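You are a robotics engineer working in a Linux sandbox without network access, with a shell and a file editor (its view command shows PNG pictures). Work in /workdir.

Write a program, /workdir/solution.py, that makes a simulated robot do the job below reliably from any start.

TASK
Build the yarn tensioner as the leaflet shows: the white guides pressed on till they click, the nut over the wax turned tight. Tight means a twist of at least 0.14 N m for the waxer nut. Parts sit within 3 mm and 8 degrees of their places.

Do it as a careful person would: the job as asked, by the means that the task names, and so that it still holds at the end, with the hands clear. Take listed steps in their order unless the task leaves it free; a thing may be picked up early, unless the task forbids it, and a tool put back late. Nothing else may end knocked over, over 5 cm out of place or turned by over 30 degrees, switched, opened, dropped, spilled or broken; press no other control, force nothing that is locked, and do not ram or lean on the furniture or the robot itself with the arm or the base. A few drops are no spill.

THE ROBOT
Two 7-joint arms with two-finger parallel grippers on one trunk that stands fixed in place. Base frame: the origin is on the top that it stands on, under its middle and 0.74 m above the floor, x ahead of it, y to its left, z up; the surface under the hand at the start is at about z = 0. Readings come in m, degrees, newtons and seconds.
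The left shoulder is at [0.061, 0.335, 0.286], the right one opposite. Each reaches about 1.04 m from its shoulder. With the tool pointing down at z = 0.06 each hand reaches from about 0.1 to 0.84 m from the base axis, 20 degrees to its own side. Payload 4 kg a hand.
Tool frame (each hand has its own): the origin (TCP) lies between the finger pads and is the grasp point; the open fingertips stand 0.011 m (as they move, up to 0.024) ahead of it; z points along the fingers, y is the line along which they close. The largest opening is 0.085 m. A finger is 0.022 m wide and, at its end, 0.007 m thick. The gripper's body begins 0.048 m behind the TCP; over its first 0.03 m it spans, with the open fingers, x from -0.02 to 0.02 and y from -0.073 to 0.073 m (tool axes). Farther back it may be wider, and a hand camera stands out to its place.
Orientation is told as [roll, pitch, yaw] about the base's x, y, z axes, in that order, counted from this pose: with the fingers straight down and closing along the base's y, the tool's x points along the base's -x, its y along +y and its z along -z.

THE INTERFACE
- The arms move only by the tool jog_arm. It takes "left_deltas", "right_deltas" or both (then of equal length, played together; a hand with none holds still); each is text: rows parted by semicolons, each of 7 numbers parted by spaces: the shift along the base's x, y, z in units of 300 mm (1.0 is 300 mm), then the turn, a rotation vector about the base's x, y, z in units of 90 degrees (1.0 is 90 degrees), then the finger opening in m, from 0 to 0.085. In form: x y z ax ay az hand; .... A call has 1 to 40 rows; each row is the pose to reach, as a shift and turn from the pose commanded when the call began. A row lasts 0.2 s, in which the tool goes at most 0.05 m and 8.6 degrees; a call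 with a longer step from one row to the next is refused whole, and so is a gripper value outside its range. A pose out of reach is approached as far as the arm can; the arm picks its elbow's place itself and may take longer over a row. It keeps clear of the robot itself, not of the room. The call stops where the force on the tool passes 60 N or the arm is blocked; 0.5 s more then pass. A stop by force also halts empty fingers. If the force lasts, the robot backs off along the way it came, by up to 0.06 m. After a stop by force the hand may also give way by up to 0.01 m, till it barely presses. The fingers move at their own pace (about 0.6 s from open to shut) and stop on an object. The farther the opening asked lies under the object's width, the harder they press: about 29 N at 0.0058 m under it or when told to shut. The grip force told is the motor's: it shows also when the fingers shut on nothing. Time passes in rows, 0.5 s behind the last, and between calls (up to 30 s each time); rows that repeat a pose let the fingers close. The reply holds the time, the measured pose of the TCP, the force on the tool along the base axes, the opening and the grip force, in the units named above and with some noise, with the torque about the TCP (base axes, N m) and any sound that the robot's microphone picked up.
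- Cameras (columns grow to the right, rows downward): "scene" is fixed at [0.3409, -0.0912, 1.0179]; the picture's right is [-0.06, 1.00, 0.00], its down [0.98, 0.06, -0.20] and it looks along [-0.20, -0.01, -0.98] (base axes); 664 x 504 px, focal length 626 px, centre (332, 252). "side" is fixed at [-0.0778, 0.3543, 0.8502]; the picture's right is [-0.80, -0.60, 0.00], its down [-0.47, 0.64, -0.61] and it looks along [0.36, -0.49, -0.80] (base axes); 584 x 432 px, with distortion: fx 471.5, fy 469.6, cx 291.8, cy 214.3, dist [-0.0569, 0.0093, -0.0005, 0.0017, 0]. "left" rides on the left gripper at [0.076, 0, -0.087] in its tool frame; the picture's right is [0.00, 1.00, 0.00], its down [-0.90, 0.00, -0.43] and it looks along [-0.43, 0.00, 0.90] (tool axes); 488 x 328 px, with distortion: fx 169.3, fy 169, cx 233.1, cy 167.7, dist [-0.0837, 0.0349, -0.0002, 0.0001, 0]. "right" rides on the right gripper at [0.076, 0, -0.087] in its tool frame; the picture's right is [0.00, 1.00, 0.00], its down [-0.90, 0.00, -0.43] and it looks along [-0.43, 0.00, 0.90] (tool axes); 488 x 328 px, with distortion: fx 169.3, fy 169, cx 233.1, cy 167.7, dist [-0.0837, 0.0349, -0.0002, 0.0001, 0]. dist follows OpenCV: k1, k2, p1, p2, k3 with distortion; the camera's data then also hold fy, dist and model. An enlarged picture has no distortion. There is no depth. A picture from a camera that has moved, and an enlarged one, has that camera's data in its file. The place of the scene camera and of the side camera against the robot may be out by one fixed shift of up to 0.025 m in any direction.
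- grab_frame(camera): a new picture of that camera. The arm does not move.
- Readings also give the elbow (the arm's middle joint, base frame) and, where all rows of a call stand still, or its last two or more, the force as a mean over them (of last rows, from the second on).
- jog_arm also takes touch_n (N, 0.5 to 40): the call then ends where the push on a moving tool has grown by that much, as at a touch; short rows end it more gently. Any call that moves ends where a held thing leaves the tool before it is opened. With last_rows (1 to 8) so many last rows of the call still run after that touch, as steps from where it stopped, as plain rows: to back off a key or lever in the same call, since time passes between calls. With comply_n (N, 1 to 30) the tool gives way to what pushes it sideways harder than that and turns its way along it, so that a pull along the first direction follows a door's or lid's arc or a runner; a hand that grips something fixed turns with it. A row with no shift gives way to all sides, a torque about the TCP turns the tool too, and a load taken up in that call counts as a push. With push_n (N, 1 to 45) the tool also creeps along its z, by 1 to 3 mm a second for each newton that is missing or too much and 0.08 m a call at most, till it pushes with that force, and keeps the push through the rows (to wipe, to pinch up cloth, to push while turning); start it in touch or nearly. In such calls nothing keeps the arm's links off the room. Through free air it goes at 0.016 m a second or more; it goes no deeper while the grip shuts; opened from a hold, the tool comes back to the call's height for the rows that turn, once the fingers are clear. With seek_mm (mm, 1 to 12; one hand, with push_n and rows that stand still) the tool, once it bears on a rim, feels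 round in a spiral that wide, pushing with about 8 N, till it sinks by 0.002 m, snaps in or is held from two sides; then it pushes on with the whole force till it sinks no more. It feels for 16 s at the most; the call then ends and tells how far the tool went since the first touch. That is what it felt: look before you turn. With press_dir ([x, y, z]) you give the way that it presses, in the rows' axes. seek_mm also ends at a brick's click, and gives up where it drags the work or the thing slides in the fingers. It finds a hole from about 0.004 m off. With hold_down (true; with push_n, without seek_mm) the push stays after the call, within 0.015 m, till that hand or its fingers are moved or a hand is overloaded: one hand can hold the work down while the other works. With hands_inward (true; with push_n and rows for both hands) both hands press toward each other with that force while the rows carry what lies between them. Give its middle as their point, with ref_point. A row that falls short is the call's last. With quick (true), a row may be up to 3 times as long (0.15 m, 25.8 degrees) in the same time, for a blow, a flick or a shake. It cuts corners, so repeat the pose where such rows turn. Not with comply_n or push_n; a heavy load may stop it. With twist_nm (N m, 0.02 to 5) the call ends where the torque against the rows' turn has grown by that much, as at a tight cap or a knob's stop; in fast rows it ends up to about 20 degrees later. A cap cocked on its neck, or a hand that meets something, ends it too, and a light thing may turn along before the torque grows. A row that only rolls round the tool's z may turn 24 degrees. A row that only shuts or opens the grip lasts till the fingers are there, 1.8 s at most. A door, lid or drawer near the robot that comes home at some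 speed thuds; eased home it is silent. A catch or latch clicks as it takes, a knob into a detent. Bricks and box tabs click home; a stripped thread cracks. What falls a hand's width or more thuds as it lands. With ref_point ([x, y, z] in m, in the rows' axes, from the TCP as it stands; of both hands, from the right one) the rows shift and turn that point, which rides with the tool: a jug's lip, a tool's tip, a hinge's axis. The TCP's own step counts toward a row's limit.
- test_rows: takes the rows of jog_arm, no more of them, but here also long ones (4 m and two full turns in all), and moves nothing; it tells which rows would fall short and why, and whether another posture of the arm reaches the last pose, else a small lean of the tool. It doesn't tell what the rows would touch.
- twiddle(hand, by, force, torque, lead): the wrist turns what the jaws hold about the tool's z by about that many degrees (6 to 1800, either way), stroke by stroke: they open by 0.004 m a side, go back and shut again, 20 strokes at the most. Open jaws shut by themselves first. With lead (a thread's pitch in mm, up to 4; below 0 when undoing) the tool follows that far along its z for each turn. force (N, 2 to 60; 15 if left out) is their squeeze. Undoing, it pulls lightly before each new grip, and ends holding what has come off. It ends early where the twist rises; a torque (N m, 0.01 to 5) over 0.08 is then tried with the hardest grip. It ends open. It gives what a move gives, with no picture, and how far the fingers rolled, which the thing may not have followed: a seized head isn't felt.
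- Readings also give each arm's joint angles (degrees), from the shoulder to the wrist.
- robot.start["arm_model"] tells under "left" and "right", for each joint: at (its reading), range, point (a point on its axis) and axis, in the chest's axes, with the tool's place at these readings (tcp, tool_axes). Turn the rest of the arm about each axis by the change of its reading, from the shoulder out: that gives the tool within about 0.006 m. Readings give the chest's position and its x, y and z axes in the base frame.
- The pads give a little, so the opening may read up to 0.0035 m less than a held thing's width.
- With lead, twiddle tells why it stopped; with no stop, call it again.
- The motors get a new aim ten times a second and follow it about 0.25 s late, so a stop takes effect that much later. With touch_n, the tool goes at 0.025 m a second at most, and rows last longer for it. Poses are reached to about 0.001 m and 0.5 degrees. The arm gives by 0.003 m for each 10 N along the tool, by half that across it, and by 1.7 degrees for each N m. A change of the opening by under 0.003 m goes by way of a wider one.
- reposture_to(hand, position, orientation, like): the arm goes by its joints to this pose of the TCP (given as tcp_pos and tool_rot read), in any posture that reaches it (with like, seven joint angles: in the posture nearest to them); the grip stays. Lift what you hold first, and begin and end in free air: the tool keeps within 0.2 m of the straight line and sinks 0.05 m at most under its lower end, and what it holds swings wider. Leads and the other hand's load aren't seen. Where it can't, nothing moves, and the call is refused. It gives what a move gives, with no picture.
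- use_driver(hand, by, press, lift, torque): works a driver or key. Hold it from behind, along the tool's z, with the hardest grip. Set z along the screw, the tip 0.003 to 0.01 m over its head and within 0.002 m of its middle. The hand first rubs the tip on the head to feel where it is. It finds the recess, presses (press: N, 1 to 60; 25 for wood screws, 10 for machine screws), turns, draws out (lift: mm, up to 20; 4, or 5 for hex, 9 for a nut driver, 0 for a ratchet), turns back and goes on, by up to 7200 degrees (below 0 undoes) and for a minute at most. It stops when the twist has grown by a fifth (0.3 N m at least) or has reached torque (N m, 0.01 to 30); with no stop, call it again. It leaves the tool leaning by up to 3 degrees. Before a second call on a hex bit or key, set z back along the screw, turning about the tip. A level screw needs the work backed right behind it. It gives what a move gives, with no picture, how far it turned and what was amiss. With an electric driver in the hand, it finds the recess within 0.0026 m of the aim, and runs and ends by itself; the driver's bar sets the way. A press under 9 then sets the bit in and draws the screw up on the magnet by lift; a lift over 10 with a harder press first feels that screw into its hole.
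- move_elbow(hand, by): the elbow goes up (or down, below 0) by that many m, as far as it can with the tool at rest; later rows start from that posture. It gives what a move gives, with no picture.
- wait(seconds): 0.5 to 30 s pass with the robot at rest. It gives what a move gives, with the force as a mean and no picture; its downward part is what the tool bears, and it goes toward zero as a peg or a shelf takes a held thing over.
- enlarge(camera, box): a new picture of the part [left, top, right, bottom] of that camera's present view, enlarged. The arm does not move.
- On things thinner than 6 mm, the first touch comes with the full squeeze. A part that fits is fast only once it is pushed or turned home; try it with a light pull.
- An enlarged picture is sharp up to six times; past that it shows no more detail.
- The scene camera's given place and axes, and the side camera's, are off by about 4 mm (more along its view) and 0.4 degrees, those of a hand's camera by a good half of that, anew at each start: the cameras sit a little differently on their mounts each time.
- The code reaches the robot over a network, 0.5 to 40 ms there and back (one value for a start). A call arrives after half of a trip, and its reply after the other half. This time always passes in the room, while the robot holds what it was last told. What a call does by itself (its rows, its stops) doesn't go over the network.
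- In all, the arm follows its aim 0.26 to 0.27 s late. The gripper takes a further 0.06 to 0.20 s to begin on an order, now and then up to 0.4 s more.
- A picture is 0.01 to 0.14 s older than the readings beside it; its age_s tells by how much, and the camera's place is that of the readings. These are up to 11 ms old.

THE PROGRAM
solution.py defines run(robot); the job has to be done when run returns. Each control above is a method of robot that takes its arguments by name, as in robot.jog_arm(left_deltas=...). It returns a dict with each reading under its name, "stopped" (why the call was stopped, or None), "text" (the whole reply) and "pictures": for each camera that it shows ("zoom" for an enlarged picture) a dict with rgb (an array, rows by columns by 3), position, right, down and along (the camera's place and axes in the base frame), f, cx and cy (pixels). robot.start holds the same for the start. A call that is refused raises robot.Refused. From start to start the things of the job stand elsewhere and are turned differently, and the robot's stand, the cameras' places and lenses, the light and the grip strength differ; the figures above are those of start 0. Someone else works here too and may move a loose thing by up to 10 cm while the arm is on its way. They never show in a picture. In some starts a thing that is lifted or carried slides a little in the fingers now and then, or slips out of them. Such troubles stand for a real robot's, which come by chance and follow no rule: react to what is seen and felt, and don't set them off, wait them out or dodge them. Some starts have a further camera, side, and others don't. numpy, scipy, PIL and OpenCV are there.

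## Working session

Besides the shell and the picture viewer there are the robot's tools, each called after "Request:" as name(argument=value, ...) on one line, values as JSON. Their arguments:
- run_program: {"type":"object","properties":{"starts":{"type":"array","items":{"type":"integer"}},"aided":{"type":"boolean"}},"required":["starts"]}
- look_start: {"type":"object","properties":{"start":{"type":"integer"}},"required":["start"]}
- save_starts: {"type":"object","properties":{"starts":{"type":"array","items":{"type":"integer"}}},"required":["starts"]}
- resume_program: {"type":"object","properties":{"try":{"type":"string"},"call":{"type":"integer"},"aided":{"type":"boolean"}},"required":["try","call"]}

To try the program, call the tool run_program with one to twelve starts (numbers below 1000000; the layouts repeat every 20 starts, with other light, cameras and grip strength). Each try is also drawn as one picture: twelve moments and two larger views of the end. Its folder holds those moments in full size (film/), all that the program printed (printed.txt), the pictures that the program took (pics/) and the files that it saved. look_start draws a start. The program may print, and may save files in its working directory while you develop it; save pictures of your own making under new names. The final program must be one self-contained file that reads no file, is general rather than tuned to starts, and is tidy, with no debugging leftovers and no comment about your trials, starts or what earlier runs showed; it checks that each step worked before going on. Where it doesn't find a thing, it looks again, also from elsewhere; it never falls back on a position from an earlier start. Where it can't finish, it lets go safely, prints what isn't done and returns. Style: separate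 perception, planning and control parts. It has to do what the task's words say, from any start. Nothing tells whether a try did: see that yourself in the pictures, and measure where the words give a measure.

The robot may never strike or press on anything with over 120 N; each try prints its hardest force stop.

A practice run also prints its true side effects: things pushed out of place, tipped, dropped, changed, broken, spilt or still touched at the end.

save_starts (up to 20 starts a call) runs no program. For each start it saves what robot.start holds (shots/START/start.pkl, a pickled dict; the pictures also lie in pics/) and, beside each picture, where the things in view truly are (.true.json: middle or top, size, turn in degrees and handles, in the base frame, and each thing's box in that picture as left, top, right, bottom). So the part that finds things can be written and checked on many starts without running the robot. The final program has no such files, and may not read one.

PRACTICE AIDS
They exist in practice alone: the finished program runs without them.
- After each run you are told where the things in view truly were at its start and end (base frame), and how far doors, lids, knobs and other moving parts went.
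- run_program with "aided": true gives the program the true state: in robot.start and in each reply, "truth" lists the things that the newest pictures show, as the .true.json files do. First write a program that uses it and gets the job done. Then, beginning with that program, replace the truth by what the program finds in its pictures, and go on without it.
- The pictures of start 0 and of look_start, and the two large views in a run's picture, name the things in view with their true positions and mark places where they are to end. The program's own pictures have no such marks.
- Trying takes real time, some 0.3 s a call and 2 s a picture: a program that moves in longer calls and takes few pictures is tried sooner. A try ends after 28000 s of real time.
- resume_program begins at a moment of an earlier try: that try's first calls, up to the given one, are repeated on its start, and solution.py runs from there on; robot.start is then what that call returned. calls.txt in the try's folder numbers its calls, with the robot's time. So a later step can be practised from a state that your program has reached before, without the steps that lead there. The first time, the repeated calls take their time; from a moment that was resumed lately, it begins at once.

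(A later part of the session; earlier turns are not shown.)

```bash
cd /workdir; cat dev/b_parts.py dev/d_view.py
```

```text
# ======================================================================================
# The things of the job
# ======================================================================================

@dataclass(frozen=True, eq=False)
class Kind:
    """A sort of part. Its frame lies in its middle, with z pointing up once it is in place.

    colour holds the mean and the spread of its lightness, redness and blueness against the bench;
    band is the stretch of its axis (mm) that is full width, for the pads to hold; mouth is the
    height (mm) at which its hole begins."""
    name: str
    outline: list
    colour: tuple
    band: tuple
    mouth: float
    reversible: bool = False
    plain: tuple = ()

    @cached_property
    def body(self):
        return Lathe(self.outline, plain=self.plain)

    @cached_property
    def shape(self):
        return Shape(self.body, spacing=1.5 if self.body.radius > 15 * MM else 1.0)

    @cached_property
    def skin(self):
        """Points that cover the part's surface."""
        corners = self.body.outline
        section = np.concatenate([
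            np.linspace(a, b, int(np.linalg.norm(b - a) / (4 * MM)) + 1, endpoint=False)
            for a, b in zip(corners, np.roll(corners, -1, axis=0))])
        around = heading(np.arange(0, 360, 15))
        return (section[:, :1, None] * around + section[:, 1:, None] * UP).reshape(-1, 3)

    @property
    def width(self):
        return 2 * self.body.radius


def ring(radius, height, bore, mouth, chamfer):
    """The outline of a ring that is alike at both ends."""
    h, lead = height / 2, mouth - bore
    half = [(bore, h - lead), (mouth, h), (radius - chamfer, h), (radius, h - chamfer)]
    return [(r, -z) for r, z in half] + half[::-1]


BRASS = ((-0.1, 0.17, -0.37), (0.35, 0.05, 0.11))
GUIDE = Kind("porcelain guide",
             [(3.3, -17), (4.2, -18), (8.8, -18), (9, -3), (7.3, -1.5), (6.7, 0.5), (7.3, 2.5),
              (9, 4), (9, 14.5), (8.4, 16.5), (6.8, 17.7), (5, 18), (0, 18), (0, -3), (3.3, -3)],
             ((0.36, 0.02, -0.01), (0.17, 0.03, 0.03)), (-17, 14.5), -18,
             plain=(4, 5, 6, 7, 8, 9, 10, 11, 14))
CUP = Kind("brass cup",
           [(3.55, -3.9), (4.15, -5), (19.1, -5), (19.95, -3.9), (19.85, 5), (17.9, 5),
            (17.9, -2.3), (4.2, -2.3), (3.55, -3.1)], BRASS, (-4, 5), -5)
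DISC = Kind("steel disc", [(r, -z) for r, z in CUP.outline[::-1]],
            ((0.23, 0.0, 0.04), (0.27, 0.03, 0.045)), (-5, 4), 2.3)
RED = Kind("red weight", ring(11, 15, 3.55, 4.4, 0.4),
           ((-0.12, 0.55, -0.01), (0.18, 0.12, 0.04)), (-7, 7), -7.5, reversible=True)
BLUE = Kind("blue weight", ring(11, 23, 3.55, 4.4, 0.4),
            ((-0.1, -0.15, 0.35), (0.18, 0.04, 0.07)), (-11, 11), -11.5, reversible=True)
WAX = Kind("wax roll", [(0, -9), (18.2, -9), (19, -8), (19, 8), (18.2, 9), (0, 9)],
           ((0.25, 0.1, -0.37), (0.2, 0.025, 0.06)), (-8, 8), -9, reversible=True)
COVER = Kind("wax cover", ring(17, 10, 6.75, 7.7, 0.45),
             ((-0.48, 0.01, 0.05), (0.15, 0.025, 0.03)), (-4.5, 4.5), -5, reversible=True)
NUT = Kind("waxer nut", [(3.45, -6.3), (4.3, -7.5), (8, -7.5), (8, -3), (12.95, -3), (12.95, 7.5),
                         (4.3, 7.5), (3.45, 6.3)], BRASS, (-3, 7.5), -7.5)
KINDS = (GUIDE, DISC, CUP, RED, BLUE, WAX, COVER, NUT)
FASTENED = (GUIDE, NUT)
WAX_HOLE = Shape(*(Block((-half, half), (-half, half), (z, z))
                   for half, z in ((5.8, 9.0), (4.85, 8.0))), spacing=0.5)

# The bed's frame lies on the bench under its middle, with x toward the waxer; sizes in mm.
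PLATE = 16.0
FAR_PIN, OUTER_POST, MIDDLE_POST, WAXER, NEAR_PIN = -121.05, -62.1, 3.0, 67.1, 122.1
PIN_TIP, POST_TIP, STUD_TIP = 35.0, 64.0, 61.5


def round_post(x, boss, tip):
    return (Lathe([(0, PLATE), (11, PLATE), (11, boss), (0, boss)], x),
            Lathe([(0, boss), (3, boss), (3, tip - 3), (1.2, tip), (0, tip)], x, plain=(1, 2)))


BED = Shape(Block((-139.6, 139.6), (-39.8, 39.8), (2, 13.6), 0.3),
            Block((-70.1, 10.1), (-35.7, -26.3), (16.3, 16.3), 2.0),
            *round_post(FAR_PIN, 20, PIN_TIP), *round_post(NEAR_PIN, 20, PIN_TIP),
            *round_post(OUTER_POST, 27, POST_TIP), *round_post(MIDDLE_POST, 27, POST_TIP),
            Lathe([(0, PLATE), (16, PLATE), (16, 26.8), (0, 26.8)], WAXER),
            Block((WAXER - 4.5, WAXER + 4.5), (-4.5, 4.5), (26.8, 53)),
            Lathe([(0, 53), (2.8, 53), (2.8, 60), (2, STUD_TIP), (0, STUD_TIP)], WAXER,
                  plain=(1, 2)), spacing=3.0)
BED_PLATE = Block((-140, 140), (-40, 40), (0, PLATE))
BOARD = Block((-90, 90), (-125, 125), (0, 9))
BED_COLOUR = ((-0.34, -0.095, -0.01), (0.15, 0.035, 0.03))
BOARD_COLOUR = ((-0.09, -0.08, 0.12), (0.2, 0.03, 0.035))
PAPER_COLOUR = ((0.55, 0.02, 0.01), (0.2, 0.04, 0.04))


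@dataclass(frozen=True, eq=False)
class Seat:
    """The place of a part on the bed: its middle, and the tip of the post it goes over (mm)."""
    kind: Kind
    where: str
    x: float
    height: float
    tip: float

    def __str__(self):
        return f"the {self.kind.name} on the {self.where}"

    @property
    def pose(self):
        return Pose(np.array([self.x, 0, self.height]) * MM, np.eye(3))

    @cached_property
    def solid(self):
        return Lathe([(r, z + self.height) for r, z in self.kind.outline], self.x, self.kind.plain)

    @property
    def travel(self):
        """How far the part goes down from where its hole meets the tip."""
        return (self.tip - self.height - self.kind.mouth) * MM


STEPS = (Seat(GUIDE, "pin by the outer post", FAR_PIN, 38.0, PIN_TIP),
         Seat(GUIDE, "pin by the waxer", NEAR_PIN, 38.0, PIN_TIP),
         Seat(DISC, "outer post", OUTER_POST, 24.7, POST_TIP),
         Seat(DISC, "middle post", MIDDLE_POST, 24.7, POST_TIP),
         Seat(CUP, "outer post", OUTER_POST, 34.7, POST_TIP),
         Seat(CUP, "middle post", MIDDLE_POST, 34.7, POST_TIP),
         Seat(RED, "outer post", OUTER_POST, 39.9, POST_TIP),
         Seat(BLUE, "middle post", MIDDLE_POST, 43.9, POST_TIP),
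         Seat(WAX, "square post", WAXER, 36.0, STUD_TIP),
         Seat(COVER, "square post", WAXER, 50.0, STUD_TIP),
         Seat(NUT, "waxer's stud", WAXER, 62.5, STUD_TIP))

# The leaflet's frame lies in the middle of its lower edge, with y away from the robot.
LEAFLET_HEM = Block((-210, 210), (0, 10), (0, 0))
LEAFLET_LEAN = Pose(np.zeros(3), turn([1, 0, 0], -28))
LEAFLET = Block((-215, 215), (0, 250), (0, 305))
WALLS = (Block((216, 999), (-999, 999), (0, 999)), Block((-999, 999), (-999, -630), (0, 999)),
         Block((-34, 999), (-999, 999), (740, 999)))
BENCH = Block((-999, 1999), (-1999, 1999), (-99, 0))
MAST = (Lathe([(0, 0), (52, 0), (52, 80), (0, 80)]), Block((-40, 72), (-32, 32), (70, 115)),
        Lathe([(0, 0), (30, 0), (30, 1100), (0, 1100)]))
ARM_FOOT = Lathe([(0, 0), (52, 0), (52, 335), (0, 335)])

HAND_BODY = (Block((-36, 36), (-38, 38), (-135, -80)), Block((30, 105), (-16, 16), (-125, -80)),
             Block((0, 92), (-50, 50), (-162, -133)))
PALM = np.outer([-0.09, -0.13], UP)
OPEN = 0.085


def fingertip(opening):
    """How far the fingertips stand ahead of the TCP."""
    return np.interp(opening, [0.02, 0.04, 0.06, OPEN], [0.0239, 0.0224, 0.0187, 0.0109])


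def finger_blocks(opening):
    """The pads, the fingers and their linkage in the tool frame."""
    gap, tip = opening / 2 / MM, fingertip(opening) / MM
    parts = [(11, gap, gap + 7.5, tip - 38, tip), (8, gap + 7, gap + 15, tip - 40, tip - 4),
             (20, gap, gap + 31, tip - 62, tip - 40), (20, 0, 58 + 0.36 * gap, -95, tip - 62)]
    return [Block((-x, x), (side * inner, side * outer), (back, front))
            for x, inner, outer, back, front in parts for side in (-1, 1)]


def clearance(obstacles, clouds, radii=0.0, enough=0.03):
    """How far each cloud of balls stays from the obstacles, told up to enough.

    Obstacles are (solid, pose, gap) triples; their gaps are counted as part of them."""
    middles = clouds.mean(axis=1)
    sizes = np.max(np.linalg.norm(clouds - middles[:, None], axis=2) + radii, axis=1)
    least = np.zeros(len(clouds)) + enough
    for solid, pose, gap in obstacles:
        near = solid.distance(pose.local(middles)) - sizes - gap < least
        if near.any():
            distances = solid.distance(pose.local(clouds[near])) - radii - gap
            least[near] = np.minimum(least[near], distances.min(axis=1))
    return least


@dataclass(eq=False)
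class Part:
    """A part at a pose; credibility tells, from 0 to about 1, how well pictures bore it out."""
    kind: Kind
    pose: Pose
    credibility: float = 0.0

    @property
    def skin(self):
        return self.pose.apply(self.kind.skin)

    @property
    def endwise(self):
        """For a part given in the tool frame: whether the pads bear on its ends."""
        return abs(self.pose.axis[1]) > 0.7

    @property
    def span(self):
        """For a part given in the tool frame: how wide it is between the pads."""
        return 2 * self.kind.body.top if self.endwise else self.kind.width

    def overlaps(self, other):
        core = self.pose.apply(0.6 * self.kind.skin)
        return other.kind.body.distance(other.pose.local(core)).min() < 0


@dataclass
class Scene:
    """What is known of the bench: where things lie, and which seats of the bed are filled."""
    feet: list
    leaflet: Pose = None
    bed: Pose = None
    boards: list = field(default_factory=list)
    loose: list = field(default_factory=list)
    built: list = field(default_factory=list)
    failed_grasps: list = field(default_factory=list)

    def missing(self, kind):
        """How many parts of a kind are neither built in nor known to lie somewhere."""
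        return (sum(seat.kind is kind for seat in STEPS)
                - sum(thing.kind is kind for thing in self.built + self.loose))

    def on_bench(self, point):
        return point[0] > -0.04 and point[1] - self.leaflet.p[1] < 0.65

    def slabs(self):
        return [(BOARD, pose) for pose in self.boards] + [(BED_PLATE, self.bed)] * bool(self.bed)

    def resting(self, kind, pose):
        """The pose raised or lowered till the part just touches the bench, a board or the bed."""
        skin = pose.apply(0.98 * kind.skin)
        ground = np.zeros(len(skin))
        for block, at in self.slabs():
            over = np.all(np.abs(at.local(skin)[:, :2]) < block.half[:2], axis=1)
            ground[over] = np.maximum(ground[over], block.high[2])
        return pose.shifted(UP * np.max(ground - skin[:, 2]))

    def room(self):
        """The obstacles that are large and never move."""
        solids = [(solid, IDENTITY) for solid in MAST] + [(ARM_FOOT, at) for at in self.feet]
        if self.leaflet:
            solids += [(LEAFLET, self.leaflet @ LEAFLET_LEAN)]
            solids += [(wall, IDENTITY.shifted(self.leaflet.p)) for wall in WALLS]
        return [(solid, pose, 10 * MM) for solid, pose in solids]

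    def ground(self):
        return [(solid, pose, 1.3 * MM) for solid, pose in [(BENCH, IDENTITY)] + self.slabs()]

    def bed_shape(self, but=None):
        """The bed with what has been built on it."""
        return Shape(*BED.solids, *(seat.solid for seat in self.built if seat is not but),
                     spacing=BED.spacing / MM)

    def obstacles(self, but=None):
        posts = self.bed_shape().solids[2:] if self.bed else ()
        return (self.room() + self.ground() + [(solid, self.bed, 1.0 * MM) for solid in posts]
                + [(part.kind.body, part.pose, 2.5 * MM) for part in self.loose if part is not but])


# ======================================================================================
# Perception
# ======================================================================================

def nudged(pose, twist):
    """The pose shifted by twist[:3] and turned about its own origin by twist[3:] (radians)."""
    return Pose(pose.p + twist[:3], Rotation.from_rotvec(twist[3:]).as_matrix() @ pose.R)


def twist_between(old, new):
    return np.concatenate([new.p - old.p, Rotation.from_matrix(new.R @ old.R.T).as_rotvec()])


def leeway(shift, rotation, R=np.eye(3)):
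    """The information matrix of a pose known to so many mm and degrees along the axes R."""
    weights = 1 / np.concatenate([np.multiply(shift, MM * np.ones(3)),
                                  np.radians(rotation) * np.ones(3)]) ** 2
    axes = np.kron(np.eye(2), R)
    return axes @ np.diag(weights) @ axes.T


@dataclass
class Mount:
    """What is known of a hand camera: how it sits off its given place, in its own axes, and
    what colour the bench has in its pictures."""
    error: np.ndarray = field(default_factory=lambda: np.zeros(6))
    information: np.ndarray = field(default_factory=lambda: leeway(2.0, 0.22))
    bench: np.ndarray = field(default_factory=lambda: np.zeros(3))


def camera_pose(picture):
    axes = np.column_stack([picture[name] for name in ("right", "down", "along")])
    return Pose(np.array(picture["position"]), Rotation.from_matrix(axes).as_matrix())


class View:
    """One undistorted picture of a hand camera, with the pose of the hand that took it."""

    def __init__(self, picture, mount, tool, opening):
        self.rgb, self.mount, self.tool = picture["rgb"], mount, tool
        self.fingers = finger_blocks(opening)
        self.f, self.centre = picture["f"], np.array([picture["cx"], picture["cy"]]) - 0.5
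        self.given = camera_pose(picture)
        self.tones = cv2.GaussianBlur(self.rgb.astype(np.float32) + 30, (0, 0), 0.7)

    @property
    def camera(self):
        return self.given @ nudged(Pose(np.zeros(3), np.eye(3)), self.mount.error)

    def project(self, points):
        local = self.camera.local(points)
        return self.centre + self.f * local[..., :2] / np.maximum(local[..., 2:], 1e-6)

    def pixel_size(self, points):
        """The length that a pixel spans at these points."""
        return np.abs(self.camera.local(points)[..., 2]) / self.f

    def sees(self, points, border=2):
        """Whether the points lie in the picture and not behind the fingers."""
        pixels, size = self.project(points), np.array(self.rgb.shape[1::-1]) - 1
        seen = np.all((pixels > border) & (pixels < size - border), axis=-1)
        local, eye = self.tool.local(points[seen]), self.tool.local(self.camera.p)
        seen[seen] = ~np.any([block.hides(local, eye, 1.2 * MM) for block in self.fingers], axis=0)
        return seen

    def tones_at(self, pixels):
        """Colours, lifted a little off black, at a two-dimensional array of pixels."""
        return cv2.remap(self.tones, pixels.astype(np.float32), None, cv2.INTER_LINEAR,
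                         borderMode=cv2.BORDER_REPLICATE)


class EdgeSearch:
    """The picture edges found across a shape's predicted edges, up to reach to either side."""
    STEP, FAINT, PLAIN = 0.5, 0.004, 0.025

    def __init__(self, view, shape, pose, reach, screens=()):
        camera = view.camera
        points, directions, lengths = shape.edges(pose.local(camera.p))
        points, directions = pose.apply(points), directions @ pose.R.T
        seen = view.sees(points)
        for other, at in screens:
            seen[seen] = ~other.hides(at.local(points[seen]), at.local(camera.p))
        self.points, self.weights = points[seen], lengths[seen] / shape.spacing
        if not seen.any():
            return
        local = camera.local(self.points)
        sheet = np.cross(local, directions[seen] @ camera.R)
        sheet /= np.maximum(np.linalg.norm(sheet[:, :2], axis=1, keepdims=True), 1e-12)
        self.pixel = local[:, 2] / view.f
        self.by_pose = np.hstack([sheet @ camera.R.T,
                                  np.cross(self.points - pose.p, sheet @ camera.R.T)])
        self.by_mount = -np.hstack([sheet, np.cross(local, sheet)])
        self.pixels, self.across = view.project(self.points), sheet[:, :2]
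        self._find_edges(view, reach / self.pixel.min() + 3)

    def _find_edges(self, view, span):
        steps = np.arange(-span, span, self.STEP)
        line = self.pixels[:, None] + steps[:, None] * self.across[:, None]
        along = self.across[:, None, ::-1] * [-1, 1]
        before, on, after = (view.tones_at(line + 1.2 * k * along) for k in (-1, 0, 1))
        slope = np.gradient(before + on + after, axis=1) / (3 * self.STEP)
        slope, skew = (np.sqrt(np.mean(g ** 2, axis=2)) for g in (slope, (after - before) / 2.4))
        left, middle, right = slope[:, :-2], slope[:, 1:-1], slope[:, 2:]
        strength = np.maximum((slope - 1.5 * skew) / on.mean(axis=2) - self.FAINT, 0)[:, 1:-1]
        peak = (middle > left) & (middle >= right)
        self.strength = peak * strength / (strength + self.PLAIN)
        nudge = peak * 0.5 * (left - right) / np.minimum(left - 2 * middle + right, -1e-9)
        self.offsets = (steps[1:-1] + self.STEP * nudge) * self.pixel[:, None]

    def pull(self, moved, blur):
        """Each point's remaining offset to the edges near it, its support, and its spread."""
        blur = np.hypot(blur, 0.5 * self.pixel)
        gaps = self.offsets - moved[:, None]
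        votes = self.strength * np.exp(-0.5 * (gaps / blur[:, None]) ** 2)
        total = votes.sum(axis=1)
        return (votes * gaps).sum(axis=1) / (total + 1e-9), total / (total + 0.15), blur


@dataclass
class Fit:
    """A pose fitted to pictures; score tells how much of the shape's outline they show."""
    pose: Pose
    score: float


def fit_edges(shape, pose, views, known, blurs=(1.5, 0.7, 0.3), screens=(), calibrate=False):
    """Moves the shape from pose till its edges lie on those of the pictures.

    known is the information matrix of the first pose; blurs (mm) tell how far off an edge is
    looked for in each pass; screens are (shape, pose) pairs that hide things behind them. With
    calibrate, the mounts of the cameras are fitted as well."""
    mounts = list({id(v.mount): v.mount for v in views}.values()) if calibrate else []
    first, errors = pose, [mount.error for mount in mounts]
    prior = block_diag(known, *(mount.information for mount in mounts))
    for blur in np.array(blurs) * MM:
        searches = [(v, EdgeSearch(v, shape, pose, 3 * blur, screens)) for v in views]
        searches = [(s, np.hstack([s.by_pose, *(s.by_mount * (m is v.mount) for m in mounts)]))
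                    for v, s in searches if len(s.points)]
        if not searches:
            return Fit(first, 0.0)
        drift = np.concatenate([twist_between(first, pose),
                                *(m.error - e for m, e in zip(mounts, errors))])
        step = np.zeros(len(prior))
        for narrowing in np.geomspace(1, 0.6, 8):
            information, gradient, found = prior.copy(), -prior @ (drift + step), 0.0
            for search, slopes in searches:
                gaps, support, spread = search.pull(slopes @ step, blur * narrowing)
                weights = search.weights * support / (2 * spread) ** 2
                information += slopes.T @ (weights[:, None] * slopes)
                gradient += slopes.T @ (weights * gaps)
                found += search.weights @ support
            step += 1.4 * np.linalg.solve(information, gradient)
        pose = nudged(pose, step[:6])
        for i, mount in enumerate(mounts, 1):
            mount.error = mount.error + step[6 * i:6 * i + 6]
    spread = np.linalg.inv(information)
    for i, mount in enumerate(mounts, 1):
        mount.information = np.linalg.inv(spread[6 * i:6 * i + 6, 6 * i:6 * i + 6])
    return Fit(pose, found / sum(s.weights.sum() for s, _ in searches))
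```

```bash
cd /workdir; cat dev/e_plan.py
```

```text
def facing(yaw, lean=0.0):
    """The tool pointing down with its camera toward yaw; lean lifts the camera's side."""
    return turn(UP, yaw) @ turn([0, 1, 0], -lean) @ FLIP.R


def between(start, goal, step):
    """Poses on the straight way to goal, at most step apart, without start."""
    twist = twist_between(start, goal)
    count = int(max(1, np.ceil(np.linalg.norm(twist[:3]) / step - 1e-6),
                    np.ceil(np.degrees(np.linalg.norm(twist[3:])) / ROW_TURN)))
    return [nudged(start, twist * (i + 1) / count) for i in range(count)]


@lru_cache(maxsize=None)
def holds(kind, pitch):
    """The ways for the pads to hold a part across its width, pitched so far off its axis.

    They are (cost, tool pose in the part's frame) pairs, best first; the pads close along y."""
    low, high = np.array(kind.band) * MM
    band, tip = np.outer(np.linspace(low, high, 61), UP), fingertip(kind.width)
    R, way, found = facing(0, pitch), np.sign(pitch) or 1.0, []
    corners = np.array([[-11 * MM, 0, tip], [11 * MM, 0, tip]]) @ R.T
    span = np.ptp(corners[:, 0])
    reaches = [span / 2] + [span - 4 * MM, kind.body.radius - 1.7 * MM, 6 * MM] * bool(pitch)
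    for reach, height in product(reaches, (1.5, 2.2, 3, 4.5, 6, 7, 8.5, 11, 15, 20)):
        tool = Pose(np.array([way * (reach - np.max(way * corners[:, 0])), 0,
                              kind.body.bottom + height * MM - corners[:, 2].min()]), R)
        x, _, z = tool.local(band).T
        covered = (np.abs(x) < 10.5 * MM) & (z < tip) & (z > tip - 37 * MM)
        length = covered.mean() * (high - low)
        if length > 5.4 * MM:
            found.append((16 * MM / min(length, 20 * MM) + 60 * abs(x[covered].mean())
                          - 5 * height * MM, tool))
    return sorted(found, key=lambda hold: hold[0])


def end_holds(kind, side):
    """The ways for the pads to pinch a part from end to end, told as by holds()."""
    R, tip = frame_about([1, 0, 0], [0, side, 0]), fingertip(2 * kind.body.top)
    depths = kind.body.radius - 2.5 * MM, kind.body.radius / 2, 1 * MM
    found = [(1 + 0.3 * i + 100 * abs(aside), Pose(R @ [aside, 0, depth - tip], R))
             for i, depth in enumerate(depths) for aside in np.array([0, 4, -4, 8, -8]) * MM]
    return sorted(found, key=lambda hold: hold[0])


@dataclass
class Grip:
    """A family of grasps on a part: each of the holds at each of the spins about its axis."""
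    cost: float
    holds: list
    spins: list


def grips_on(part, endwise=False):
    """The families of grasps on a part, cheapest first; those from end to end only if asked."""
    kind, grips, flips = part.kind, [], [IDENTITY]
    if kind.reversible and part.pose.axis[2] < 0.5:
        flips.append(FLIP)
    for flip in flips:
        pose = part.pose @ flip
        level = np.cross(UP, pose.axis) if abs(pose.axis[2]) < 0.995 else pose.R[:, 1]
        first = np.degrees(np.arctan2(-level @ pose.R[:, 0], level @ pose.R[:, 1]))
        spins = [flip @ spun(first + spin) for spin in np.arange(0, 360, YAW_STEP)]
        grips += [Grip(abs(pitch) / 20 + 0.3 * (pitch < 0), holds(kind, pitch), spins)
                  for pitch in PITCHES if holds(kind, pitch)]
        if endwise and abs(pose.axis[2]) < 0.85:
            grips += [Grip(8.0, end_holds(kind, side), spins) for side in (1, -1)]
    return sorted(grips, key=lambda grip: grip.cost)


@lru_cache(maxsize=None)
def hand_skin(opening):
    """Points on the fingers and on the rest of the hand, in the tool frame."""
    blocks = finger_blocks(opening)
    return (np.concatenate([block.skin(5.6 * MM) for block in blocks[:4]]),
            np.concatenate([block.skin(12 * MM) for block in (*blocks[4:], *HAND_BODY)]))


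def above(height):
    """The function that raises a tool pose."""
    return lambda tool: tool.shifted(UP * height)


def before(distance):
    """The function that draws a grasp back the way that the hand comes to it."""
    return lambda tool: tool.shifted(unit(UP - tool.axis) * distance)


def too_flat(tools):
    """Infinite for each tool pose that leans too far to work with, else zero."""
    return np.where(angle_between([tool.axis for tool in tools], -UP) > STEEPEST_TILT, np.inf, 0.0)


def about(axis, degrees, sink=0.0):
    """The motion that turns clockwise about the upright line through a point, and sinks."""
    return Pose(axis - UP * sink, turn(UP, -degrees)) @ IDENTITY.shifted(-axis)


@dataclass
class Transfer:
    """One hand's way to take a part and put it elsewhere.

    grasp is the tool's pose in the part's frame. load is the part in the tool frame, where one
    that is alike at both ends may be counted the other way round. goal is where the tool lets go.
    """
    hand: str
    part: Part
    grasp: Pose
    opening: float
    load: Part
    goal: Pose
    cost: float


class Planner:
    """Finds poses and routes for one arm that keep clear of the scene and of the parked arm.

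    hindrances are tool poses that the arm was sent to in vain."""

    def __init__(self, hand, kinematics, hindrances, scene):
        self.hand, self.kinematics, self.hindrances = hand, kinematics, hindrances
        self.scene, self.neighbour, self.side = scene, [], np.sign(kinematics.shoulder[1])
        poses = [Pose(kinematics.shoulder * [1, 1, 0] + 0.2 * heading(way) + 0.44 * UP, facing(way))
                 for way in self.side * np.arange(75, -16, -15)]
        self.park = poses[np.argmax(self.room_for(poses, OPEN, scene.room()))]

    def parked_body(self):
        """The arm at its parking place, as obstacles for the other one."""
        elbow, wrist, _, _ = (row[0] for row in self.kinematics.forward(self.joints([self.park])))
        solids = [(block, self.park) for block in (*finger_blocks(OPEN), *HAND_BODY)]
        for a, b in ((self.kinematics.shoulder, elbow), (elbow, wrist), (wrist, self.park.p)):
            end = np.linalg.norm(b - a) / MM + (45 if b is not self.park.p else -130)
            solids.append((Lathe([(0, -45), (50, -45), (50, end), (0, end)]),
                           Pose(a, frame_about(b - a))))
        return [(solid, pose, 15 * MM) for solid, pose in solids]

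    def joints(self, tools):
        return self.kinematics.inverse([tool.p for tool in tools], [tool.R for tool in tools])

    def strain(self, tools):
        """How awkward each tool pose is for the arm; infinite where it is out of reach."""
        margins = self.kinematics.margin(self.joints(tools))
        crossing = np.maximum([-self.side * tool.p[1] - 0.05 for tool in tools], 0)
        strain = np.maximum(1 - margins / EASY_MARGINS, 0).sum(axis=1) + 4 * crossing
        return np.where(np.all(margins > LEAST_MARGINS, axis=1), strain, np.inf)

    def room_for(self, tools, opening, obstacles, load=None):
        """The clearance of the arm, its hand and its load at each tool pose."""
        elbow, wrist, p, R = self.kinematics.forward(self.joints(tools))
        obstacles, (fingers, body) = obstacles + self.neighbour, hand_skin(round(opening, 3))
        feet = [(ARM_FOOT, at, KEEP_OUT) for at in self.scene.feet]
        upper = self.kinematics.shoulder * 0.6 + elbow * 0.4
        links = np.concatenate([np.linspace(a, b, 10, axis=1) for a, b in (
            (upper, elbow), (elbow, wrist), (wrist, p - 0.17 * R[:, :, 2]))], axis=1)
        least = clearance(obstacles, links, LINK_RADIUS)
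        clouds = [(fingers, 0.0, obstacles), (body, 3 * MM, obstacles + feet),
                  (PALM, LINK_RADIUS, feet)] + ([(load.skin[::2], 0.0, obstacles)] if load else [])
        for cloud, radius, solids in clouds:
            least = clearance(solids, p[:, None] + cloud @ np.swapaxes(R, 1, 2), radius, least)
        for pose in self.hindrances:
            apart = np.linalg.norm(p - pose.p, axis=1) + 1.5 * MM * turn_size(R, pose.R)
            least = np.minimum(least, apart - HINDRANCE_SIZE)
        return least

    def _ranked(self, tools, costs, ways, obstacles, limit=np.inf, slack=0.0):
        """Yields the index and cost of each tool pose whose ways are all free, cheapest first.

        Each way is a function that gives a pose for a tool pose, and the opening there; slack is
        how much of the obstacles' gaps may be used up."""
        costs = costs + self.strain(tools)
        order = [i for i in np.argsort(costs) if costs[i] < limit]
        for batch in np.split(np.array(order, int), [2, 8, 24]):
            for way, opening in ways:
                if len(batch):
                    batch = batch[np.isfinite(self.strain([way(tools[i]) for i in batch]))]
                if len(batch):
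                    batch = batch[self.room_for([way(tools[i]) for i in batch], opening,
                                                obstacles) > -slack]
            yield from zip(batch, costs[batch])

    def take(self, part, grasps, limit, slack):
        """The best of these grasps (tool poses in the part's frame), as (index, cost, opening)."""
        pose = self.scene.resting(part.kind, part.pose)
        pose = pose if abs(pose.p[2] - part.pose.p[2]) < 4.5 * MM else part.pose
        tools, width = [pose @ grasp for grasp in grasps], Part(part.kind, grasps[0].inverse()).span
        axes = np.array([tool.R[2, 1:] for tool in tools])
        costs = 2.5 * (1 + axes[:, 1]) + 1.5 * np.abs(axes[:, 0]) + too_flat(tools)
        for failed in self.scene.failed_grasps:
            if np.linalg.norm(failed.p - pose.p) < 0.035:
                costs += 2.0 * (np.abs([tool.R[:, 1] @ failed.R[:, 1] for tool in tools]) > 0.9)
        tips = np.array(list(product((-11 * MM, 11 * MM), (-width / 2, width / 2),
                                     [fingertip(width)])))
        tips = np.array([tool.apply(tips) for tool in tools])
        costs[clearance(self.scene.ground(), tips) < -slack] = np.inf
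        for play, extra in ((16 * MM, 0.0), (7 * MM - slack, 0.5)):
            ways = [(above(0), width), (above(LIFT), width)] + [
                (before(back), width + play) for back in (0, 0.012, 0.028, HOVER)]
            for index, cost in self._ranked(tools, costs + extra, ways,
                                            self.scene.obstacles(but=part), limit, slack):
                return index, cost, width + play
        return None

    def can_take(self, part, grip, slack):
        return any(self.take(part, [spin @ hold for spin in grip.spins], np.inf, slack)
                   for _, hold in grip.holds)

    def put(self, load, tools, rise, slack):
        """The best of these tool poses for letting the load go, with its cost, or None.

        The hand comes straight down from rise above, and leaves the same way."""
        ways = [(above(0), load.span)] + [(above(height), load.span + LET_GO_PLAY)
                                          for height in (0, 0.015, 0.04, rise)]
        ranked = self._ranked(tools, too_flat(tools), ways, self.scene.obstacles(), slack=slack)
        return next(((tools[index], cost) for index, cost in ranked), None)

    def turning(self, seat, tool, slack):
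        """Tool poses clockwise round the seated nut from this one, and how awkward each is."""
        axis = (self.scene.bed @ seat.pose).p
        tools = [about(axis, yaw) @ tool for yaw in range(0, 360, YAW_STEP)]
        strain = self.strain(tools) + too_flat(tools)
        strain += self.strain([tool.shifted(UP * (seat.travel + HOVER)) for tool in tools])
        free = np.flatnonzero(np.isfinite(strain))
        if len(free):
            gaps = self.room_for([tools[i] for i in free], NUT.width + LET_GO_PLAY,
                                 self.scene.obstacles())
            strain[free[gaps < 1 * MM - slack]] = np.inf
        return tools, strain

    def free_turn(self, seat, tool):
        """How many degrees of a stroke the hand has room for, from this pose at the seated nut."""
        strain = self.turning(seat, tool, 3 * MM)[1][1:LONGEST_STROKE + 1]
        return YAW_STEP * int(np.cumprod(np.isfinite(strain)).sum())

    def fitting(self, seat, load, slack=0.0):
        """The tool pose that sets the load in its seat, and its cost; None if there is none.

        For the nut it is the pose from which the best stroke begins. Loose-fitting parts may be
        let go a little above their seats."""
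        home, grasp = self.scene.bed @ seat.pose, load.pose.inverse()
        if seat.kind is NUT:
            tools, strain = self.turning(seat, home @ grasp, slack)
            cost, first = min((np.roll(strain, -i)[:steps + 1].mean() + 12 / steps, i)
                              for i in range(len(tools)) for steps in range(3, LONGEST_STROKE + 1))
            return (tools[first], cost) if np.isfinite(cost) else None
        yaws = np.arange(0, 360, 90 if seat.kind is WAX else YAW_STEP)
        for drop in (0.0,) if seat.kind is GUIDE else sorted({0.6 * MM, 2.5 * MM, 3 * slack} - {0}):
            tools = [(home @ spun(yaw) @ grasp).shifted(UP * drop) for yaw in yaws]
            best = self.put(load, tools, seat.travel + SIGHTING, slack * (seat.kind is GUIDE))
            if best:
                return best[0], best[1] + 150 * drop
        return None

    def setting_down(self, load, rest, slack=0.0):
        """The tool pose that sets the load down along the axis of rest, and its cost."""
        across = UP if load.endwise else np.cross([0, 1, 0], load.pose.axis)
        grasp = Pose(load.pose.p, frame_about(load.pose.axis, across)).inverse()
        return self.put(load, [rest @ spun(spin) @ grasp
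                               for spin in np.arange(0, 360, 2 * YAW_STEP)], HOVER, slack)

    def transfer(self, part, grips, placing, limit=np.inf, slack=0.0):
        """The cheapest way to take a part and let it go as placing(planner, load) finds, or None.

        A family of grasps is first tried drawn back from the part, where it needs less room."""
        best = None
        for grip in grips:
            least, clear = grip.holds[0]
            clear = clear.shifted(-clear.axis * 0.02)
            spare = limit - grip.cost - least
            if spare <= 0 or not self.take(part, [s @ clear for s in grip.spins], spare, slack):
                continue
            if part.kind is not WAX and not placing(self, Part(part.kind, clear.inverse())):
                continue
            for cost, hold in grip.holds:
                found = self._transfer_by(part, grip.spins, hold, placing, grip.cost + cost, limit,
                                          slack)
                if found:
                    best, limit = found, found.cost
                    break
        return best

    def _transfer_by(self, part, spins, hold, placing, cost, limit, slack):
        """The transfer by one hold, or None; the wax roll's spin counts at both of its ends."""
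        spins, kind = list(spins), part.kind
        for _ in range(6 if kind is WAX else 1):
            taken = self.take(part, [spin @ hold for spin in spins], limit - cost, slack)
            if not taken:
                break
            spin = spins.pop(taken[0])
            load = Part(kind, hold.inverse() @ Pose(np.zeros(3), frame_about(
                UP, spin.R[0] if kind is WAX else [1, 0, 0])))
            placed = placing(self, load)
            if placed and cost + taken[1] + placed[1] < limit and all(
                    self._leads_to(stop, taken[2])
                    for stop in (before(HOVER)(part.pose @ spin @ hold), above(HOVER)(placed[0]))):
                return Transfer(self.hand, part, spin @ hold, taken[2], load, placed[0],
                                cost + taken[1] + placed[1])
        return None

    def viewpoint(self, camera, point, distance, start, wish):
        """The tool pose that best aims the camera (given in the tool frame) at a point.

        wish tells how much it costs to look from each direction. Returns (pose, cost) or None."""
        tools = [Pose(point - R @ (camera.p + distance * camera.axis), R)
                 for yaw, lean in product(range(0, 360, 20), (-30, -15, 0, 15, 30, 50, 70))
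                 for R in [facing(yaw, lean)]]
        costs = wish(-np.array([tool.R @ camera.axis for tool in tools]))
        costs += np.nan_to_num(np.abs(self.joints(tools) - self.joints([start])).max(axis=1)) / 300
        costs += [20 * max(0.12 - tool.p[0], 0) for tool in tools]
        ways, best = [(above(-0.012), OPEN), (above(0), OPEN)], None
        for spare, extra in ((ROUTE_GAPS[0], 0.0), (0.0, 1.0)):
            ranked = self._ranked(tools, costs + extra, ways, self.scene.obstacles(),
                                  best[1] if best else np.inf, -spare)
            best = next(((tools[index], cost) for index, cost in islice(ranked, 12)
                         if self._leads_to(tools[index], OPEN)), best)
        return best

    def _leads_to(self, tool, opening):
        """Whether a plain route joins a pose to the parking place, and so to all such poses."""
        return self._plain_route(self.park, tool, opening, None, ROUTE_GAPS[-1]) is not None

    def route(self, start, goal, opening, load=None):
        """Tool poses, a row apart, on a free way between two poses; None if there is none."""
        def plain(a, b):
            paths = (self._plain_route(a, b, opening, load, gap) for gap in ROUTE_GAPS)
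            return next((path for path in paths if path is not None), None)

        if (direct := plain(start, goal)) is not None:
            return direct
        if (out := plain(start, self.park)) and (back := plain(self.park, goal)):
            return out + back
        return self._roundabout_route(start, goal, opening, load, ROUTE_GAPS[-1])

    def _plain_route(self, start, goal, opening, load, gap):
        """A way up, across and down again, if need be by the free space before the robot."""
        detours = [[Pose(np.array([0.33, self.side * y, 0.3]), facing(0))] for y in (0.3, 0.1)]
        for detour, height in product([[]] + detours, (0.0, 0.1, 0.14, 0.2, 0.27, 0.34)):
            first, last = (pose.shifted(UP * max(height - pose.p[2], 0)) for pose in (start, goal))
            path = self._through([start, first, *detour, last, goal], opening, load, gap)
            if path is not None:
                return path
        return None

    def _roundabout_route(self, start, goal, opening, load, gap):
        """The shortest way found by free poses that are strewn round both ends and between."""
        random, middle = np.random.default_rng(0), Pose(np.array([0.3, 0, 0.25]), facing(0))
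        stops = [nudged(pose, random.normal([0, 0, size / 2, 0, 0, 0],
                                            size * np.array([1, 1.5, 1, 2, 2, 8])))
                 for pose, size in [*product((start, goal), (0.025, 0.05, 0.1)), (middle, 0.15)]
                 for _ in range(60)]
        stops = [stop for stop, strain in zip(stops, self.strain(stops)) if np.isfinite(strain)]
        gaps = self.room_for(stops, opening, self.scene.obstacles(), load)
        stops = [start, goal] + [stop for stop, room in zip(stops, gaps) if room > gap]
        joints = self.joints(stops) * [3, 3, 2, 2, 1, 1, 0.5]
        lengths = np.nan_to_num(1 + np.linalg.norm(joints[:, None] - joints, axis=2) ** 1.2)
        legs = {}
        for _ in range(150):
            onward, chain = dijkstra(lengths, indices=1, return_predecessors=True)[1], [0]
            while chain[-1] > 1 or chain == [0]:
                chain.append(onward[chain[-1]])
            if chain[-1] < 0:
                break
            for a, b in zip(chain, chain[1:]):
                if (a, b) not in legs:
                    legs[a, b] = self._through([stops[a], stops[b]], opening, load, gap)
                if legs[a, b] is None:
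                    lengths[a, b] = lengths[b, a] = 0
                    break
            else:
                return [pose for leg in zip(chain, chain[1:]) for pose in legs[leg]]
        return None

    def _through(self, stops, opening, load, gap):
        """Tool poses, a row apart, from stop to stop; None if they are not free."""
        joints = self.joints(stops)
        if np.isnan(joints).any():
            return None
        path = [pose for a, b in zip(joints, joints[1:])
                for pose in self._leg(a, b, CARRY_STEP if load else TRAVEL_STEP)]
        return path if self._is_free(stops[:1] + path, opening, load, gap) else None

    def _leg(self, start, goal, step):
        """Tool poses along the straight way between two sets of joint angles, then a pause."""
        _, _, p, R = self.kinematics.forward(np.linspace(start, goal, 60))
        rows = np.maximum(np.linalg.norm(np.diff(p, axis=0), axis=1) / step,
                          turn_size(R[1:], R[:-1]) / ROW_TURN)
        rows = np.concatenate([[0], np.cumsum(rows)])
        marks = np.linspace(0, rows[-1], int(np.ceil(rows[-1] - 1e-3)) + 1)[1:]
        shares = np.interp(marks, rows, np.linspace(0, 1, 60))
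        if not len(shares):
            return []
        _, _, p, R = self.kinematics.forward(start + np.outer([*shares, 1.0], goal - start))
        return [Pose(*pair) for pair in zip(p, R)]

    def _is_free(self, path, opening, load, gap):
        """Whether a path keeps a gap; near its ends, as much room as they have is enough."""
        poses = path[:1] + [pose for a, b in zip(path, path[1:])
                            for pose in (nudged(a, twist_between(a, b) / 2), b)]
        if np.isnan(self.joints(poses)).any():
            return False
        steps = [np.linalg.norm(twist_between(a, b) * LEVER) for a, b in zip(poses, poses[1:])]
        gone, obstacles = np.concatenate([[0], np.cumsum(steps)]), self.scene.obstacles()
        ends = self.room_for([path[0], path[-1]], opening, obstacles, load)
        wanted = np.minimum(ends[0] + 0.12 * gone, ends[1] + 0.12 * (gone[-1] - gone))
        wanted = np.minimum(wanted, gap) - 1.5 * MM
        return all((self.room_for(poses[i::4], opening, obstacles, load) > wanted[i::4]).all()
                   for i in range(min(4, len(poses))))


def planners_for(arms, scene):
    planners = {hand: Planner(hand, arm.kinematics, arm.hindrances, scene)
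                for hand, arm in arms.items()}
    for hand, other in (HANDS, HANDS[::-1]):
        planners[hand].neighbour = planners[other].parked_body()
    return planners


def free_spots(scene, near):
    """Level places with room for a part, within reach of both arms, nearest to a point first."""
    spots = np.array([[x, y, 0.0] for x, y in product(np.arange(0.2, 0.5, 0.025),
                                                      np.arange(-0.3, 0.31, 0.025))])
    things = [item for item in scene.obstacles() if item[0] not in (BENCH, BOARD)]
    room = clearance(things, spots[:, None] + UP * 0.012, enough=0.08)
    for board in scene.boards:
        edge = np.abs(board.local(spots)[:, :2]) - BOARD.half[:2]
        room[np.abs(edge.max(axis=1)) < 0.035] = 0
    costs = np.linalg.norm((spots - near)[:, :2], axis=1) + 5 * (0.08 - room) + np.abs(spots[:, 1])
    chosen = []
    for i in np.argsort(costs):
        if room[i] > 0.04 and all(np.linalg.norm(spots[i] - spot) > 0.07 for spot in chosen):
            chosen.append(spots[i])
    return chosen[:5]


def resting_places(scene, kind, near):
    """Poses in which a part can be left on a free spot: upright, on its side or upside down."""
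    spots = free_spots(scene, near)
    poses = [IDENTITY.shifted(spot) for spot in spots]
    poses += [Pose(spot, frame_about(heading(way), UP))
              for spot, way in product(spots[:2], (90, -90, 135, -135, 45, -45))]
    poses += [FLIP.shifted(spot) for spot in spots[:2] if not kind.reversible]
    return [scene.resting(kind, pose) for pose in poses]


def cheapest_transfer(planners, part, grips, placing, active, slack=0.0):
    """The cheapest transfer of either arm; the active one keeps the job if it is nearly as good."""
    other = HANDS[1 - HANDS.index(active)]
    own = planners[active].transfer(part, grips[active], placing, slack=slack)
    limit = own.cost - 0.3 if own else np.inf
    return planners[other].transfer(part, grips[other], placing, limit, slack) or own


def plan_fitting(planners, part, seat, active):
    """A transfer that takes the part straight to its seat, or None."""
    return cheapest_transfer(planners, part, dict.fromkeys(HANDS, grips_on(part)),
                             lambda planner, load: planner.fitting(seat, load), active)


def plan_relay(planners, part, seat, active):
    """A transfer that sets the part down where it can be taken to its seat from, or None.

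    Failing that, it is one to any free spot, and at last one in which the fingers scrape by."""
    scene = planners[active].scene
    rests = resting_places(scene, part.kind, (part.pose.p + (scene.bed @ seat.pose).p) / 2)
    for slack in (0.0, SLACK):
        grips = {hand: [grip for grip in grips_on(part, endwise=True) if planner.can_take(
            part, grip, slack)] for hand, planner in planners.items()}
        fallback = None
        for rest in rests:
            found = cheapest_transfer(planners, part, grips, lambda planner, load:
                                      planner.setting_down(load, rest), active, slack)
            if found and plan_fitting(planners, Part(part.kind, rest), seat, active):
                return found
            fallback = fallback or found
        if fallback:
            return fallback
    return None
```

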